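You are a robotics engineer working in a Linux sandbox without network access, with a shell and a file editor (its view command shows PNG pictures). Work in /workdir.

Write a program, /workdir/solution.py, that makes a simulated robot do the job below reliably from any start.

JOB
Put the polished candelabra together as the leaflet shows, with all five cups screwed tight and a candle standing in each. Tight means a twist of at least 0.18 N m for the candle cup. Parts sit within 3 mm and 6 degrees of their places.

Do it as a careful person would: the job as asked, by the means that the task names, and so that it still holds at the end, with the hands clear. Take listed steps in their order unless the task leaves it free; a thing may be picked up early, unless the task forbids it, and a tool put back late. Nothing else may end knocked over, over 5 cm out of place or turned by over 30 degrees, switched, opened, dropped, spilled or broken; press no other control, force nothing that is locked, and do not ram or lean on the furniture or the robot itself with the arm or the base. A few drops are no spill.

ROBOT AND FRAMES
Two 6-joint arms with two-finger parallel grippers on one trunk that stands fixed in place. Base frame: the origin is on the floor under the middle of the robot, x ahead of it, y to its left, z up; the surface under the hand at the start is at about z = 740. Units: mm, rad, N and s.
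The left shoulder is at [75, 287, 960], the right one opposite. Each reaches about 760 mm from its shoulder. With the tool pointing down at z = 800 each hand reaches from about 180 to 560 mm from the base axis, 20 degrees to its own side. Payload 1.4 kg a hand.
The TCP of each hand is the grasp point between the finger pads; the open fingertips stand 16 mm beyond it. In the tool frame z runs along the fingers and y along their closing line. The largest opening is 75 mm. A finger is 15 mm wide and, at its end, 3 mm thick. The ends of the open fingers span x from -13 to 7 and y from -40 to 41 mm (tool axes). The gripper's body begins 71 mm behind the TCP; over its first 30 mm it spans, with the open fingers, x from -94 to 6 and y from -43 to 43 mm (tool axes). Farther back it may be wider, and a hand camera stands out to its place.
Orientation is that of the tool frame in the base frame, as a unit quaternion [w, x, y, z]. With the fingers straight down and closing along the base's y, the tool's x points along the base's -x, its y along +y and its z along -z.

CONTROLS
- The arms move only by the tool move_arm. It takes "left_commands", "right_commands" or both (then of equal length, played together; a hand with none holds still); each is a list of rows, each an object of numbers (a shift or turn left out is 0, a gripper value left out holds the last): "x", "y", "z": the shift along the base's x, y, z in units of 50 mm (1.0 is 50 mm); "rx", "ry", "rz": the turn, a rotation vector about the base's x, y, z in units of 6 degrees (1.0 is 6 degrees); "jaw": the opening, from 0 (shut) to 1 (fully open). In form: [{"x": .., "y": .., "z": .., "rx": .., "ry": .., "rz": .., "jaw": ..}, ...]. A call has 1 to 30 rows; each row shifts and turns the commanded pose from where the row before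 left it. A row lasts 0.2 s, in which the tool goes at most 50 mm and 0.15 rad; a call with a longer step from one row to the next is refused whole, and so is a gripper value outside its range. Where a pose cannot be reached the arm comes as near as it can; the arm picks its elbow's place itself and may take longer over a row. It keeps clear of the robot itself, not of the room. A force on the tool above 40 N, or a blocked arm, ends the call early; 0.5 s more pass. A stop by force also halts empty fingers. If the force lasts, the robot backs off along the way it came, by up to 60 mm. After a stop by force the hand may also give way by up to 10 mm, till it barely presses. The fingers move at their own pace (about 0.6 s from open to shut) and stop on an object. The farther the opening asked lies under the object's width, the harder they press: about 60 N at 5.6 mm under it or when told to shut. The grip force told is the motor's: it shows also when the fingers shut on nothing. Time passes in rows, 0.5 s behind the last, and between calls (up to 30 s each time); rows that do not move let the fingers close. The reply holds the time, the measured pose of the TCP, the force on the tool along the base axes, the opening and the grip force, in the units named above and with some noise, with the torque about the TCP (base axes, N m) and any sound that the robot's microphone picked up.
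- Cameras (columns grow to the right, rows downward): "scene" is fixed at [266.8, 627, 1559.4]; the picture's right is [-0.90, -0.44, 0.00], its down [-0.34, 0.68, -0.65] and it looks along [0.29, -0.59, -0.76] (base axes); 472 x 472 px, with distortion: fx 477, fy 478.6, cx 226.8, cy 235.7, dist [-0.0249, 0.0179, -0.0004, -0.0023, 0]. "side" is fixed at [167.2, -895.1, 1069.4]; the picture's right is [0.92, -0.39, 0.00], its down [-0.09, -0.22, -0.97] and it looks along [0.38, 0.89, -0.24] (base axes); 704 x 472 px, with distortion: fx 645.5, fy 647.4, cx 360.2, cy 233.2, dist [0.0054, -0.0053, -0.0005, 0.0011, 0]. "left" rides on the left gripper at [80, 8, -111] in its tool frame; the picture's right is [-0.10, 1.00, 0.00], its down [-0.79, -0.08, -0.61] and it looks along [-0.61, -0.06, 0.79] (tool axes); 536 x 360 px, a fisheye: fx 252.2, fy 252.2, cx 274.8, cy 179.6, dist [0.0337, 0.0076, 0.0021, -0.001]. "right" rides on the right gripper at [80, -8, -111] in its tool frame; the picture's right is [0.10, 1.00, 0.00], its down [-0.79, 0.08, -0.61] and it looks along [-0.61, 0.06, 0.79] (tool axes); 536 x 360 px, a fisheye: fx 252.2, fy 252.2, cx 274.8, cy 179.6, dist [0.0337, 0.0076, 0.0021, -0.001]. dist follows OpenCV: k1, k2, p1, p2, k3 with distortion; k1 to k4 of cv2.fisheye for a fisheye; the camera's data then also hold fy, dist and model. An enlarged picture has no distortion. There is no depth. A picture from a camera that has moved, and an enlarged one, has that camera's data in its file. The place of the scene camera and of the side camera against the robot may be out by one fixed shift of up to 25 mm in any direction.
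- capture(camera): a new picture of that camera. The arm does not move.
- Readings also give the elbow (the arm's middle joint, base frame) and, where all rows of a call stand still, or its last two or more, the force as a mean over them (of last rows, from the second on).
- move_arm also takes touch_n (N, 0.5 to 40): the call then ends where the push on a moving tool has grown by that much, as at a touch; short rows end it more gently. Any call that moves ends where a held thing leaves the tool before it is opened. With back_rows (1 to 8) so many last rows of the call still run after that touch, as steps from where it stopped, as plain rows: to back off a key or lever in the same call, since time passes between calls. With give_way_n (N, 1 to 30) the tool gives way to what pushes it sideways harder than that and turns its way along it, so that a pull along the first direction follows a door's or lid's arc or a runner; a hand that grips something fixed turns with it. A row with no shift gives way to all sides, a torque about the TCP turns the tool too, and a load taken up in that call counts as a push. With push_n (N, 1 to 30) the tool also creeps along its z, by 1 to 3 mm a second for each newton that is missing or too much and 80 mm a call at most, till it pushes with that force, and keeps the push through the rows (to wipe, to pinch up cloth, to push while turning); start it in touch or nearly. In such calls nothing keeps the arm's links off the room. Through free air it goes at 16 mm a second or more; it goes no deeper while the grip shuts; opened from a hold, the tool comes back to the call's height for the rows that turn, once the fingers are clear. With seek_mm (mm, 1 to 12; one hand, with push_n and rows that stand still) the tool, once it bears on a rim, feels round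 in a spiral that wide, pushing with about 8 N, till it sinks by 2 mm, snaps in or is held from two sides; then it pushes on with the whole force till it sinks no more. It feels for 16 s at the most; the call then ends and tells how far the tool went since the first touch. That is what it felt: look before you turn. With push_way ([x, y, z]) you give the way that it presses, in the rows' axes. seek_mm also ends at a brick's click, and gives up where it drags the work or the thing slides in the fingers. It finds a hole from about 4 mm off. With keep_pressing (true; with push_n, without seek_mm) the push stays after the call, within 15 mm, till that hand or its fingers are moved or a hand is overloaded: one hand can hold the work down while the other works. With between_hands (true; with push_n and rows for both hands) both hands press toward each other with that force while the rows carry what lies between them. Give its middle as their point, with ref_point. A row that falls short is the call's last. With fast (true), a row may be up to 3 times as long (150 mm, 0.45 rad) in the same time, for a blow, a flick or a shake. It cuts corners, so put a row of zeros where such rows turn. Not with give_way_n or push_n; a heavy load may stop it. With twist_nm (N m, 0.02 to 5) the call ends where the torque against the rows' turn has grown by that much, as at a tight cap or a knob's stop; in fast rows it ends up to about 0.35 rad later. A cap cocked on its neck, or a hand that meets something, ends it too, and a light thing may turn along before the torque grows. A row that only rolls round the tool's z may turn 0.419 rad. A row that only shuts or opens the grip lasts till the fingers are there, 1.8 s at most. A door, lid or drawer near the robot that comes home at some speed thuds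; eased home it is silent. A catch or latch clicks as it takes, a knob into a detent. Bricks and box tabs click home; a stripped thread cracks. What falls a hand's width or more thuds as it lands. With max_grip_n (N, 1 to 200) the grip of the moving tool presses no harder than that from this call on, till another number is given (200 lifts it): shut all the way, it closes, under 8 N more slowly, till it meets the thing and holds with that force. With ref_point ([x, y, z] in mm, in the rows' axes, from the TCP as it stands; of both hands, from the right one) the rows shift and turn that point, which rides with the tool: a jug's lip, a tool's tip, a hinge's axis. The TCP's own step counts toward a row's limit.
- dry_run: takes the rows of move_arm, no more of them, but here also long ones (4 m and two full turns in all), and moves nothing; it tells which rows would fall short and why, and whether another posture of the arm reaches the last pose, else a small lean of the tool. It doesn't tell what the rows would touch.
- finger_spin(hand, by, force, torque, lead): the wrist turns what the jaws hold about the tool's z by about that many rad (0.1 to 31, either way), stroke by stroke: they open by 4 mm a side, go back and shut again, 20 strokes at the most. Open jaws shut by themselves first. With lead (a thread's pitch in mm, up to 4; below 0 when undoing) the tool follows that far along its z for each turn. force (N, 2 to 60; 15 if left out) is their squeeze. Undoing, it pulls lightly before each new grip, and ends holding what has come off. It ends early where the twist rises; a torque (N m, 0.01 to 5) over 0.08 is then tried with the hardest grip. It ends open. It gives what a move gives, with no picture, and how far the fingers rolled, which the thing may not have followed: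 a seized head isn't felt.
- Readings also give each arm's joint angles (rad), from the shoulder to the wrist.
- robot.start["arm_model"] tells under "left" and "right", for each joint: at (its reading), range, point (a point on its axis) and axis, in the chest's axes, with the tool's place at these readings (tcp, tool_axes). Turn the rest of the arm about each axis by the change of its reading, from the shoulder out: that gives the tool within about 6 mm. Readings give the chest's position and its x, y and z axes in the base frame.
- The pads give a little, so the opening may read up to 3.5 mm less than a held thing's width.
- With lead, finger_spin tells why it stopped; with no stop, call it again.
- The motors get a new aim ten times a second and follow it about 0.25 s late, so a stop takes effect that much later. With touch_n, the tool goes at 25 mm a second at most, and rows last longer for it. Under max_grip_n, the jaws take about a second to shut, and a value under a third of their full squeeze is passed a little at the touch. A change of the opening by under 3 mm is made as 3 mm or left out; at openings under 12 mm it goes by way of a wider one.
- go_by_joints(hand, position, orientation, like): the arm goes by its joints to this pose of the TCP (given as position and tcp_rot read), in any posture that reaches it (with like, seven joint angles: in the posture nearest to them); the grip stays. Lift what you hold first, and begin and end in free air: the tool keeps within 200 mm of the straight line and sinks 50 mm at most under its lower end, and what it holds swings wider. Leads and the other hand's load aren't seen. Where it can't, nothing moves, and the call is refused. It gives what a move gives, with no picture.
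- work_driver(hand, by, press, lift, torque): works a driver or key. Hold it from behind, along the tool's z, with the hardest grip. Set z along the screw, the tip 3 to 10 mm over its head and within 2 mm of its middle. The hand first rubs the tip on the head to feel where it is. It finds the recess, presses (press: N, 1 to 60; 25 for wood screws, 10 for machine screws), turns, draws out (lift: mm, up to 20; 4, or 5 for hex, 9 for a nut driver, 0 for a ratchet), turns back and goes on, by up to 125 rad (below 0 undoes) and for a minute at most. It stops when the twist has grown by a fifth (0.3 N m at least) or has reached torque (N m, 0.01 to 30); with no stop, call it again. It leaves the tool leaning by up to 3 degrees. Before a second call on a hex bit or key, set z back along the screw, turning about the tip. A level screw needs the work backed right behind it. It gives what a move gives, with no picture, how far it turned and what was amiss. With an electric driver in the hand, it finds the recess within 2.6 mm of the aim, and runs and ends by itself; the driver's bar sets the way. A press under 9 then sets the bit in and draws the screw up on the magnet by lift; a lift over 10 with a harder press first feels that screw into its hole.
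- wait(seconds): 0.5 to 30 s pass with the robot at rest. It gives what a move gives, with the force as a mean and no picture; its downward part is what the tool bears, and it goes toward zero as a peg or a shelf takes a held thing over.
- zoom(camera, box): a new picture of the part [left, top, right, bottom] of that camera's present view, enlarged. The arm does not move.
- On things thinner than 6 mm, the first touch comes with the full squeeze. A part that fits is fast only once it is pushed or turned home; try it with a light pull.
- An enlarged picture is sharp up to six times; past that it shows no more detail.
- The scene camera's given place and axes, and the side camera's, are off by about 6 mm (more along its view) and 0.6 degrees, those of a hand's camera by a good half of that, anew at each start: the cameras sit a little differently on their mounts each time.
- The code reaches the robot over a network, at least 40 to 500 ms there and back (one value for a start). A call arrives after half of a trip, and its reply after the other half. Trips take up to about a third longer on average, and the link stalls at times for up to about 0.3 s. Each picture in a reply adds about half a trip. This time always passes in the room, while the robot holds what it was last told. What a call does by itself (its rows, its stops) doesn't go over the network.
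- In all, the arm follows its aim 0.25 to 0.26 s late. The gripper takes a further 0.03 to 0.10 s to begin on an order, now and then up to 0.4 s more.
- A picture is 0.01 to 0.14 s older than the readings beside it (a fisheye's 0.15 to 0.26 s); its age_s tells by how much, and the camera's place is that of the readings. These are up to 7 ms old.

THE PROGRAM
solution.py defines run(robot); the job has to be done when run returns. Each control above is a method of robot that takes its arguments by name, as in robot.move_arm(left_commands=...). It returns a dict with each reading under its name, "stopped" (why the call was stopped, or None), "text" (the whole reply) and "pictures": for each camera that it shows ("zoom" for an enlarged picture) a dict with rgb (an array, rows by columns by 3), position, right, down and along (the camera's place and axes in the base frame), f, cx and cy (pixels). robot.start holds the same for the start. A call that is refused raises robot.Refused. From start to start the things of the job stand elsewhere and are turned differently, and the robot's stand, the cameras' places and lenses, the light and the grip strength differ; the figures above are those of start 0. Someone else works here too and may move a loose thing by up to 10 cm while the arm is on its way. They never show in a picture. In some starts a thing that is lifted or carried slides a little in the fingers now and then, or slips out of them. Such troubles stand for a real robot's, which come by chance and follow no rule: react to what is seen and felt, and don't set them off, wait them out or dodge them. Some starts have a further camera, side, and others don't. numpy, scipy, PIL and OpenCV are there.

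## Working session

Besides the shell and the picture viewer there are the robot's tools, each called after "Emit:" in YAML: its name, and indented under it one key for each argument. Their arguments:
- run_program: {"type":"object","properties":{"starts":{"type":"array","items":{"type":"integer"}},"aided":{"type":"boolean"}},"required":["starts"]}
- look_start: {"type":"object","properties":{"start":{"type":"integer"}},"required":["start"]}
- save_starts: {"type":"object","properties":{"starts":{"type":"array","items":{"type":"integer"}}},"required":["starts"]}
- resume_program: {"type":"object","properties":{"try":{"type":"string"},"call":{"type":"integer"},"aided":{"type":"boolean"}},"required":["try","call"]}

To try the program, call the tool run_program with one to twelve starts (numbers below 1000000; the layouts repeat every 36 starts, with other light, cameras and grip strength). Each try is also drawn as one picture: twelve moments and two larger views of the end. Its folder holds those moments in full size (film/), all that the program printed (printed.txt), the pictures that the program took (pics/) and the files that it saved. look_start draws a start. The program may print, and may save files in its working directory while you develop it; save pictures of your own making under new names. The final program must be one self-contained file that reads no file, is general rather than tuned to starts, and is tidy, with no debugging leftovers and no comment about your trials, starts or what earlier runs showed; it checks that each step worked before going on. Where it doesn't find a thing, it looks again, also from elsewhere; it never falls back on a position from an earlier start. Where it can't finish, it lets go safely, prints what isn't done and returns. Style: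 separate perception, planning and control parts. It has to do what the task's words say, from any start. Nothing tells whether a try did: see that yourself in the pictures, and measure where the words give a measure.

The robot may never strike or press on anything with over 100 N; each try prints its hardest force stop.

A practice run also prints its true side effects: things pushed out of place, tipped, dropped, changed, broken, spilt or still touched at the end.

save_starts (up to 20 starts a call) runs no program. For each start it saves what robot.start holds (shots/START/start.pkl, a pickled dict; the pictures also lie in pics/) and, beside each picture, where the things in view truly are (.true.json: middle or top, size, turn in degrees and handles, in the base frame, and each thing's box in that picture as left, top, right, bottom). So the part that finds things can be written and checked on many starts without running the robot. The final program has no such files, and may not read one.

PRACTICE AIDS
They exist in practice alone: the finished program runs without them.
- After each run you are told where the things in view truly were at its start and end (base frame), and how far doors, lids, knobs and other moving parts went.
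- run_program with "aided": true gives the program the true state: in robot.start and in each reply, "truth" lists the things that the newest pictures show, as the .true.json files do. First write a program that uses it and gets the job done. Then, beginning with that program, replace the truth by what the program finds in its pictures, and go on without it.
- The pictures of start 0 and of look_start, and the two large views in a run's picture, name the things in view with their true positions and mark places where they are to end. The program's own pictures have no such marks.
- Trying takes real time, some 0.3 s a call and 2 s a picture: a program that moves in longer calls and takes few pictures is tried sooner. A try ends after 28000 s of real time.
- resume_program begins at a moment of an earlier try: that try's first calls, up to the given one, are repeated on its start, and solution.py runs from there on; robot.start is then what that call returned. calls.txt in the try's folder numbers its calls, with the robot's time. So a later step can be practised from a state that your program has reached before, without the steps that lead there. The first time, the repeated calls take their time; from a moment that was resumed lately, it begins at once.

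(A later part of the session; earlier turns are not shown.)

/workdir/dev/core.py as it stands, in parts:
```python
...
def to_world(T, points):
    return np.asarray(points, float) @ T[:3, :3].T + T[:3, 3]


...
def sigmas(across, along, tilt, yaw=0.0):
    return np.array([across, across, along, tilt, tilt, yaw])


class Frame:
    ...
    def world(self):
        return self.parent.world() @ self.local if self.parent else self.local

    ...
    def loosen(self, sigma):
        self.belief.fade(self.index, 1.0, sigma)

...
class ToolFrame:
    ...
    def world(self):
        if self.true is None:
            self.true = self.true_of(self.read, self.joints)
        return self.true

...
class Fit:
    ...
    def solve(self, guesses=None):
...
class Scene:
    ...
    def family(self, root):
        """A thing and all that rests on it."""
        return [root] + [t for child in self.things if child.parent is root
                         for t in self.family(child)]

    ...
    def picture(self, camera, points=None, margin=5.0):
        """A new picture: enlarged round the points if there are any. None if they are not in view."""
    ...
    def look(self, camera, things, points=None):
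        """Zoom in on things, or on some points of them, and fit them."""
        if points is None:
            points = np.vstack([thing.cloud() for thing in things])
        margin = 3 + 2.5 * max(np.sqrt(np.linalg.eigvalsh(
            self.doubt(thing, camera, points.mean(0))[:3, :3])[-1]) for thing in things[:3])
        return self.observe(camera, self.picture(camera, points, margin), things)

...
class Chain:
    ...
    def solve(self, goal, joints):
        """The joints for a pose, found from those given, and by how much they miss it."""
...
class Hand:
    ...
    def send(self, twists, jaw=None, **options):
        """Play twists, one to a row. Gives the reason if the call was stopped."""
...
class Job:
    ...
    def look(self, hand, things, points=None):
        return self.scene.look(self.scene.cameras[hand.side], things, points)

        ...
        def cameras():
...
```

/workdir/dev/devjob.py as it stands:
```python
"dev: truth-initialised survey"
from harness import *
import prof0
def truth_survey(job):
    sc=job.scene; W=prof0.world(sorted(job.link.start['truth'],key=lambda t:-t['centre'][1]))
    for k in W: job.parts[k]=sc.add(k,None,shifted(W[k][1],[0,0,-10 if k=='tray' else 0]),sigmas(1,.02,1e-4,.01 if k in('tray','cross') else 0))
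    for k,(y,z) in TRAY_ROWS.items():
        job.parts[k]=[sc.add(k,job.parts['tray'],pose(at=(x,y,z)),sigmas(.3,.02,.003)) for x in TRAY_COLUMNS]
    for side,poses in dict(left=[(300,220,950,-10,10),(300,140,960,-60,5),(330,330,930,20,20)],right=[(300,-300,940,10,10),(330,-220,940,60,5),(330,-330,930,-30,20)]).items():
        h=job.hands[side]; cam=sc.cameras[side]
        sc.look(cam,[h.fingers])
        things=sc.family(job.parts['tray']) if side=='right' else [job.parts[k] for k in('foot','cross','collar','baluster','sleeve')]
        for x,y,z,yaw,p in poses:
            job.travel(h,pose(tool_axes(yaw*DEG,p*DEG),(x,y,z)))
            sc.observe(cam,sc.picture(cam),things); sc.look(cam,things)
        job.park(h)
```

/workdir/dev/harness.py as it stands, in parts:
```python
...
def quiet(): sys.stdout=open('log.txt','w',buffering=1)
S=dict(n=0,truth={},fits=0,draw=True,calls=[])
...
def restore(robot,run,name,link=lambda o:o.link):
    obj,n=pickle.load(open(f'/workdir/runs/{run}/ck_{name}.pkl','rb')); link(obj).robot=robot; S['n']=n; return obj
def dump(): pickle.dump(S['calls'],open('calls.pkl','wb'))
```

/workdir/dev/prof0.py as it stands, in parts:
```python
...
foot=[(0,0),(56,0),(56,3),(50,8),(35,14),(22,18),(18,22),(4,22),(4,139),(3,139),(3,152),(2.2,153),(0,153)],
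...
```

View /tmp/a.png

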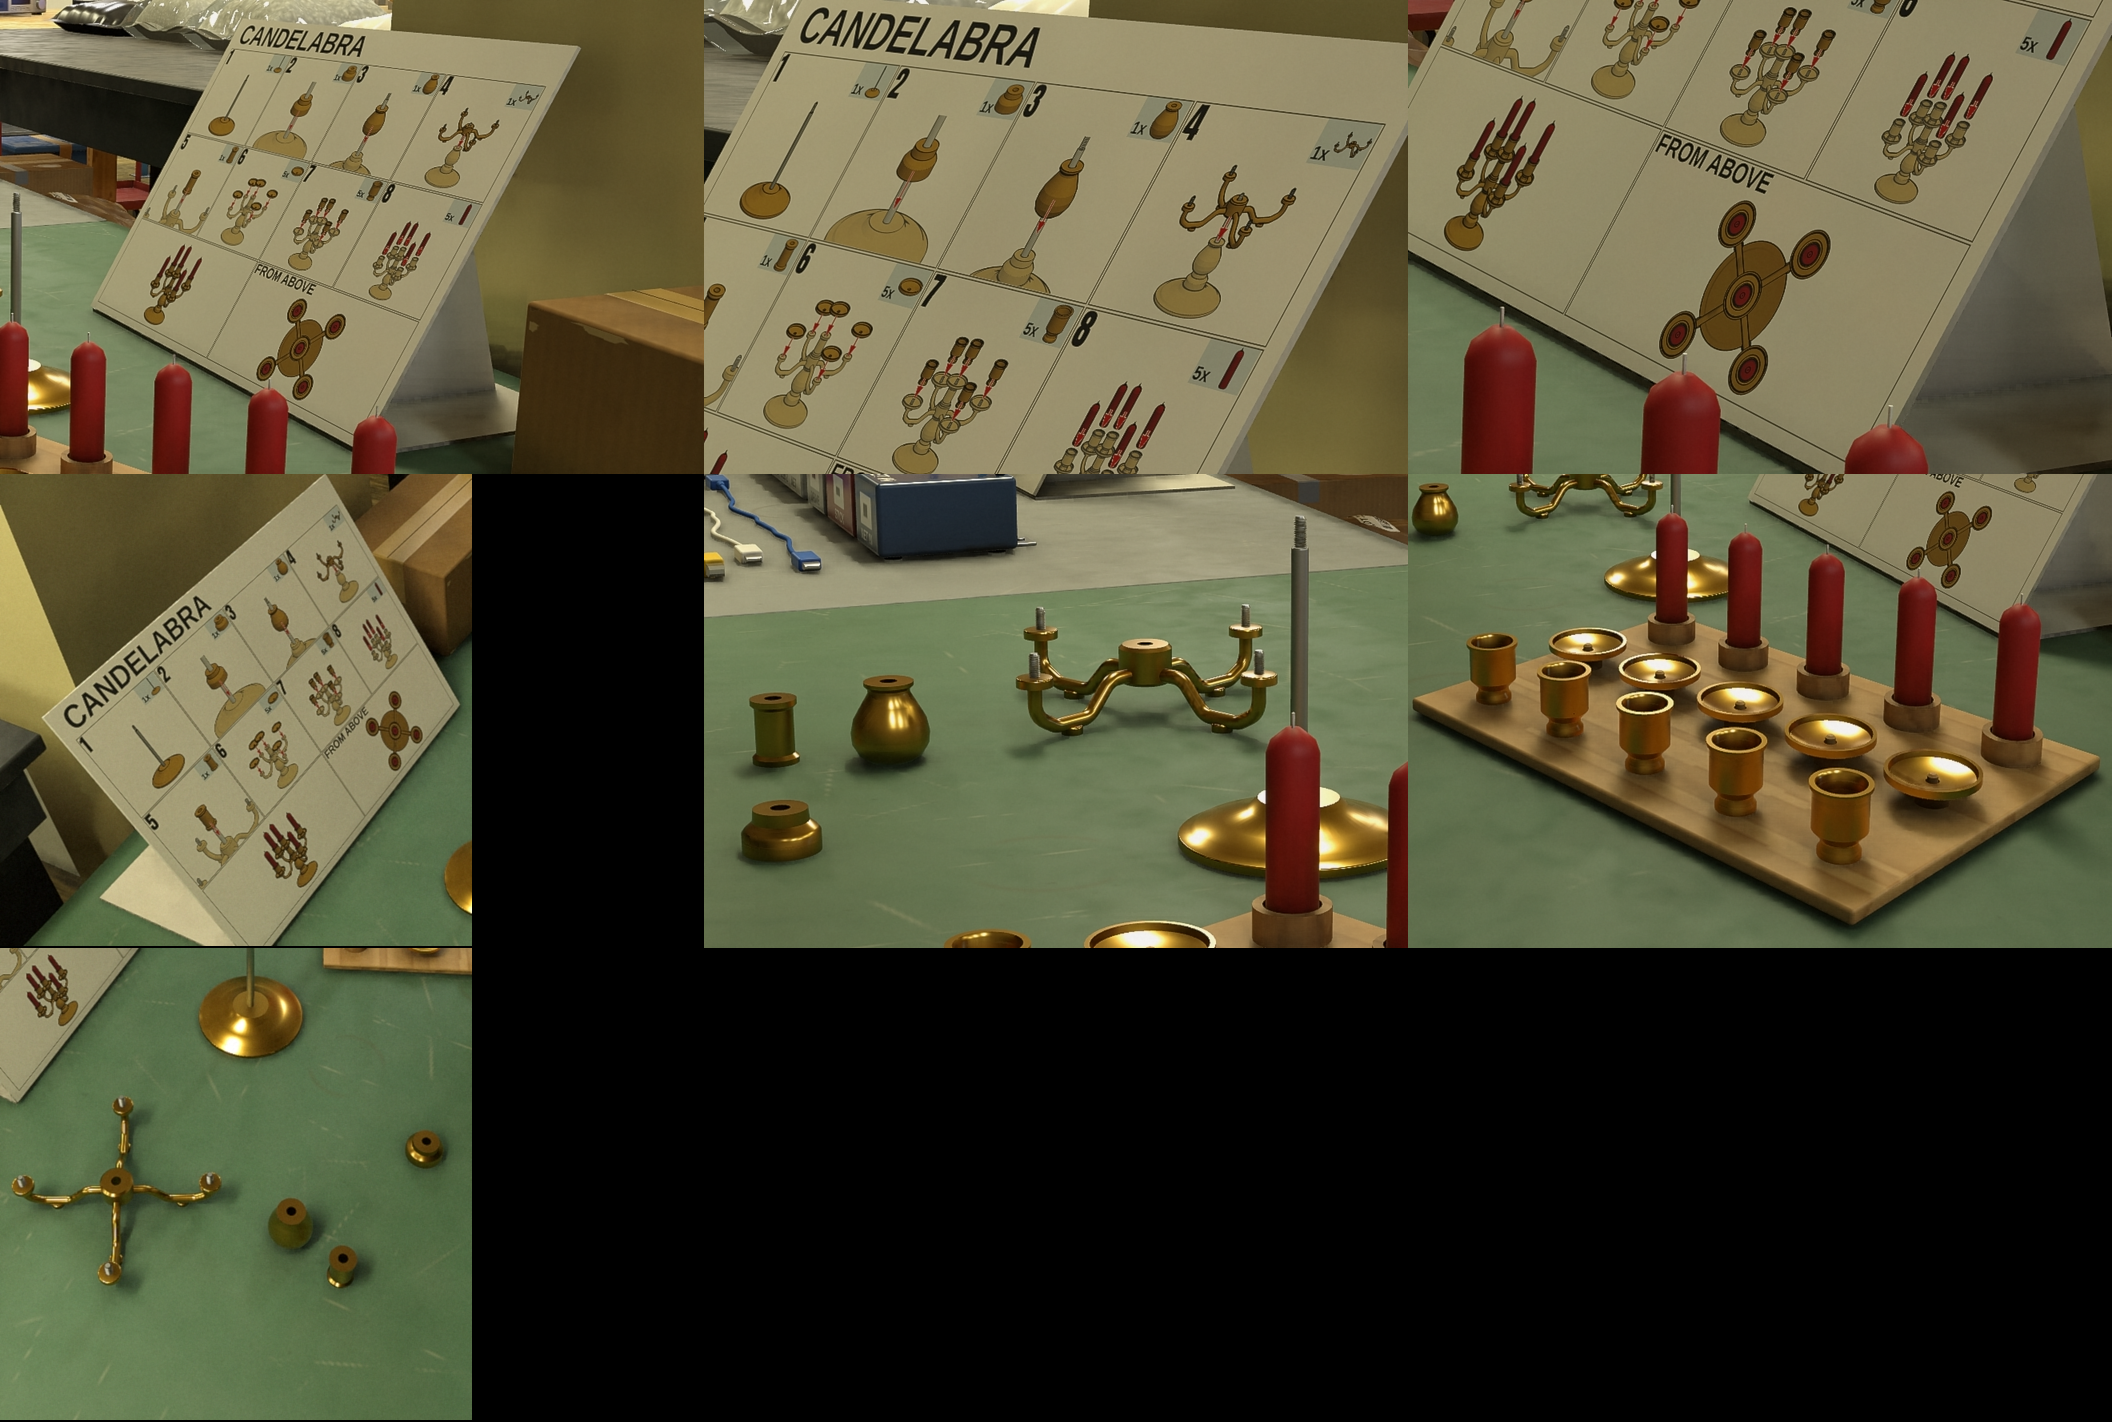

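```bash
cd /workdir && cat > solution.py <<'E'
import sys; sys.path.insert(0,'/workdir/dev')
from devjob import *
def run(robot):
    quiet()
    job=restore(robot,'011_start0','pans')
    hand=job.hands['right']; sc=job.scene; cam=sc.cameras['right']; foot=job.parts['foot']; stack=sc.family(foot)
    S['verbose']=False
    job.look(hand,stack)
    near=to_world(foot.world(),box((-30,30),(-30,30),(110,160)))
    job.look(hand,stack,near)
    foot.loosen(sigmas(2,2,0))
    t=time.time()
    try:
        for d in [(0,0,0),(0,4,0),(0,4,0),(0,-4,0),(0,-4,0),(0,4,0),(0,-4,0),(4,0,0),(4,0,0),(-4,0,0),(-4,0,0),(4,0,0),(-4,0,0),(0,0,4),(0,0,4),(0,0,-4),(0,0,-4),(0,20,0),(0,-20,0),(0,-20,0),(0,20,0),(0,0,25),(0,0,-25)]:
            j0=hand.frame.joints.copy()
            hand.send([np.r_[d,0,0,0]])
            out=[]
            for k in range(2):
                fit=sc.fit(cam,sc.picture(cam,near,5),stack).solve()
                out.append((fit.spread@fit.y)[:3])
            print(d,out[0],out[1],'%.2f'%fit.score,((hand.frame.joints-j0)*1000).round())
        print(time.time()-t)
    finally: dump()
E
```

```text
(no output)
```

Emit:
resume_program:
  try: "011_start0"
  call: 391

```text
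start 0: the program ran to its end; ended at 438 s after 71 calls; force stops 0; side effects: none; picture: runs/016_start0/film.png
truly, at the start (base frame, mm): candelabra foot middle [560.0, 41.0, 816.0], turned -106.0 degrees; brass collar middle [337.0, 119.0, 750.0], turned -128.0 degrees; brass baluster middle [418.0, 253.0, 761.0], turned -80.0 degrees; brass sleeve middle [361.0, 270.0, 757.0], turned -60.0 degrees; brass arm cross middle [573.0, 294.0, 765.0], turned -63.0 degrees; drip pan middle [428.0, -130.0, 762.0], turned -68.0 degrees; red candle middle [498.0, -101.0, 793.0], turned -68.0 degrees; drip pan middle [453.0, -190.0, 762.0], turned -68.0 degrees; red candle middle [522.0, -162.0, 793.0], turned -68.0 degrees; drip pan middle [478.0, -250.0, 762.0], turned -68.0 degrees; red candle middle [547.0, -222.0, 793.0], turned -68.0 degrees; drip pan middle [502.0, -310.0, 762.0], turned -68.0 degrees; red candle middle [572.0, -282.0, 793.0], turned -68.0 degrees; drip pan middle [527.0, -370.0, 762.0], turned -68.0 degrees; red candle middle [597.0, -342.0, 793.0], turned -68.0 degrees; candle cup middle [359.0, -158.0, 768.0], turned -68.0 degrees
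truly, at the end (base frame, mm): candelabra foot middle [282.0, 3.0, 816.0], turned -135.0 degrees; brass collar middle [282.0, 2.0, 772.0], turned -57.0 degrees; brass baluster middle [281.0, 3.0, 803.0], turned 15.0 degrees; brass sleeve middle [282.0, 2.0, 863.0], turned -108.0 degrees; brass arm cross middle [281.0, 3.0, 830.0], turned -94.0 degrees; drip pan middle [282.0, 3.0, 884.0], turned -88.0 degrees; red candle middle [498.0, -101.0, 793.0], turned -68.0 degrees; drip pan middle [276.0, -83.0, 846.0], turned -88.0 degrees; red candle middle [522.0, -161.0, 793.0], turned -68.0 degrees; drip pan middle [197.0, 8.0, 846.0], turned -118.0 degrees; red candle middle [547.0, -222.0, 793.0], turned -68.0 degrees; drip pan middle [287.0, 88.0, 846.0], turned -77.0 degrees; red candle middle [572.0, -282.0, 793.0], turned -68.0 degrees; drip pan middle [365.0, -3.0, 846.0], turned 37.0 degrees; red candle middle [597.0, -342.0, 793.0], turned -68.0 degrees; candle cup middle [359.0, -158.0, 768.0], turned -68.0 degrees
```

```bash
cd /workdir && cat $(ls -d runs/* | tail -1)/log.txt
```

```text
(0, 0, 0) [-0.48  0.25 -0.1 ] [-0.51  0.23 -0.14] 0.70 [0. 0. 0. 2. 1. 0.]
(0, 4, 0) [-1.6   1.32 -0.89] [-1.74  1.1  -0.95] 0.64 [  5.   7. -14.   0.   0.   3.]
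(0, 4, 0) [-2.56  1.27 -0.32] [-2.36  0.93 -0.65] 0.64 [  9.   8. -12.   3.   6.   7.]
(0, -4, 0) [-0.61  0.03 -0.29] [-0.61  0.05 -0.29] 0.69 [-5. -3.  7.  0. -2.  0.]
(0, -4, 0) [-0.56 -0.23 -0.41] [-0.09  0.45 -0.12] 0.67 [ -7. -12.  14.   0.   0.  -2.]
(0, 4, 0) [-1.17  2.04 -0.31] [-2.06  0.78 -0.52] 0.64 [  5.   7. -10.   2.   2.   0.]
(0, -4, 0) [-0.4  -0.19 -0.36] [-0.43 -0.08 -0.33] 0.67 [-7. -7. 10.  0. -2. -1.]
(4, 0, 0) [-0.28  0.21 -0.72] [-0.49  0.18 -0.81] 0.68 [-11.   3.  -9.   0.  -4.  -7.]
(4, 0, 0) [-0.11 -0.41 -0.61] [-0.76  0.09 -0.59] 0.67 [ -8.   7.  -5.  -2.  -3. -13.]
(-4, 0, 0) [-2.18  0.72 -0.98] [-1.67  1.28 -0.57] 0.63 [ 7. -7.  9.  2.  0.  2.]
(-4, 0, 0) [-1.65  1.03 -0.19] [-1.57  1.03 -0.13] 0.67 [14. -7.  9.  0.  3.  7.]
(4, 0, 0) [-0.11 -0.2  -0.27] [-0.23 -0.22 -0.29] 0.70 [-7.  4. -6.  0. -1. -2.]
(-4, 0, 0) [-1.48  0.53 -0.45] [-1.23  0.82 -0.24] 0.67 [ 3. -4.  4.  0.  0.  2.]
(0, 0, 4) [-1.23  1.43  0.51] [-1.43  1.19  0.01] 0.66 [ 2. -3. -9. 10.  0.  0.]
(0, 0, 4) [-1.91  1.12 -0.13] [-1.91  1.06 -0.19] 0.67 [  0.  -2. -16.  16.   0.   0.]
(0, 0, -4) [-1.96  0.46 -0.73] [-1.44  1.01 -0.24] 0.66 [ 0. -2. 11. -5.  0.  0.]
(0, 0, -4) [-1.48  0.53 -0.87] [-1.44  0.54 -0.86] 0.68 [  0.   2.  12. -14.   0.   0.]
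(0, 20, 0) [-1.48  2.73 -0.7 ] [-1.23  0.52 -0.52] 0.67 [ 37.  61. -58.  -2.  19.  30.]
(0, -20, 0) [-0.38 -1.73 -0.69] [-0.06  0.11 -0.28] 0.69 [-32. -54.  62.  -2. -11. -18.]
(0, -20, 0) [-0.85 -1.16 -0.7 ] [-0.57  0.25 -0.38] 0.70 [-40. -63.  62.  -1. -19. -33.]
(0, 20, 0) [-1.72  1.63 -0.94] [-1.47  0.54 -0.59] 0.69 [ 38.  56. -57.  -4.  12.  23.]
(0, 0, 25) [-2.27  0.11  0.66] [-1.4   0.29 -0.24] 0.65 [  0. -14. -79.  91.   0.   0.]
(0, 0, -25) [-0.57 -0.4  -2.08] [-0.27 -0.01 -0.6 ] 0.70 [  0.  12.  74. -84.   0.   2.]
70.81769180297852
```

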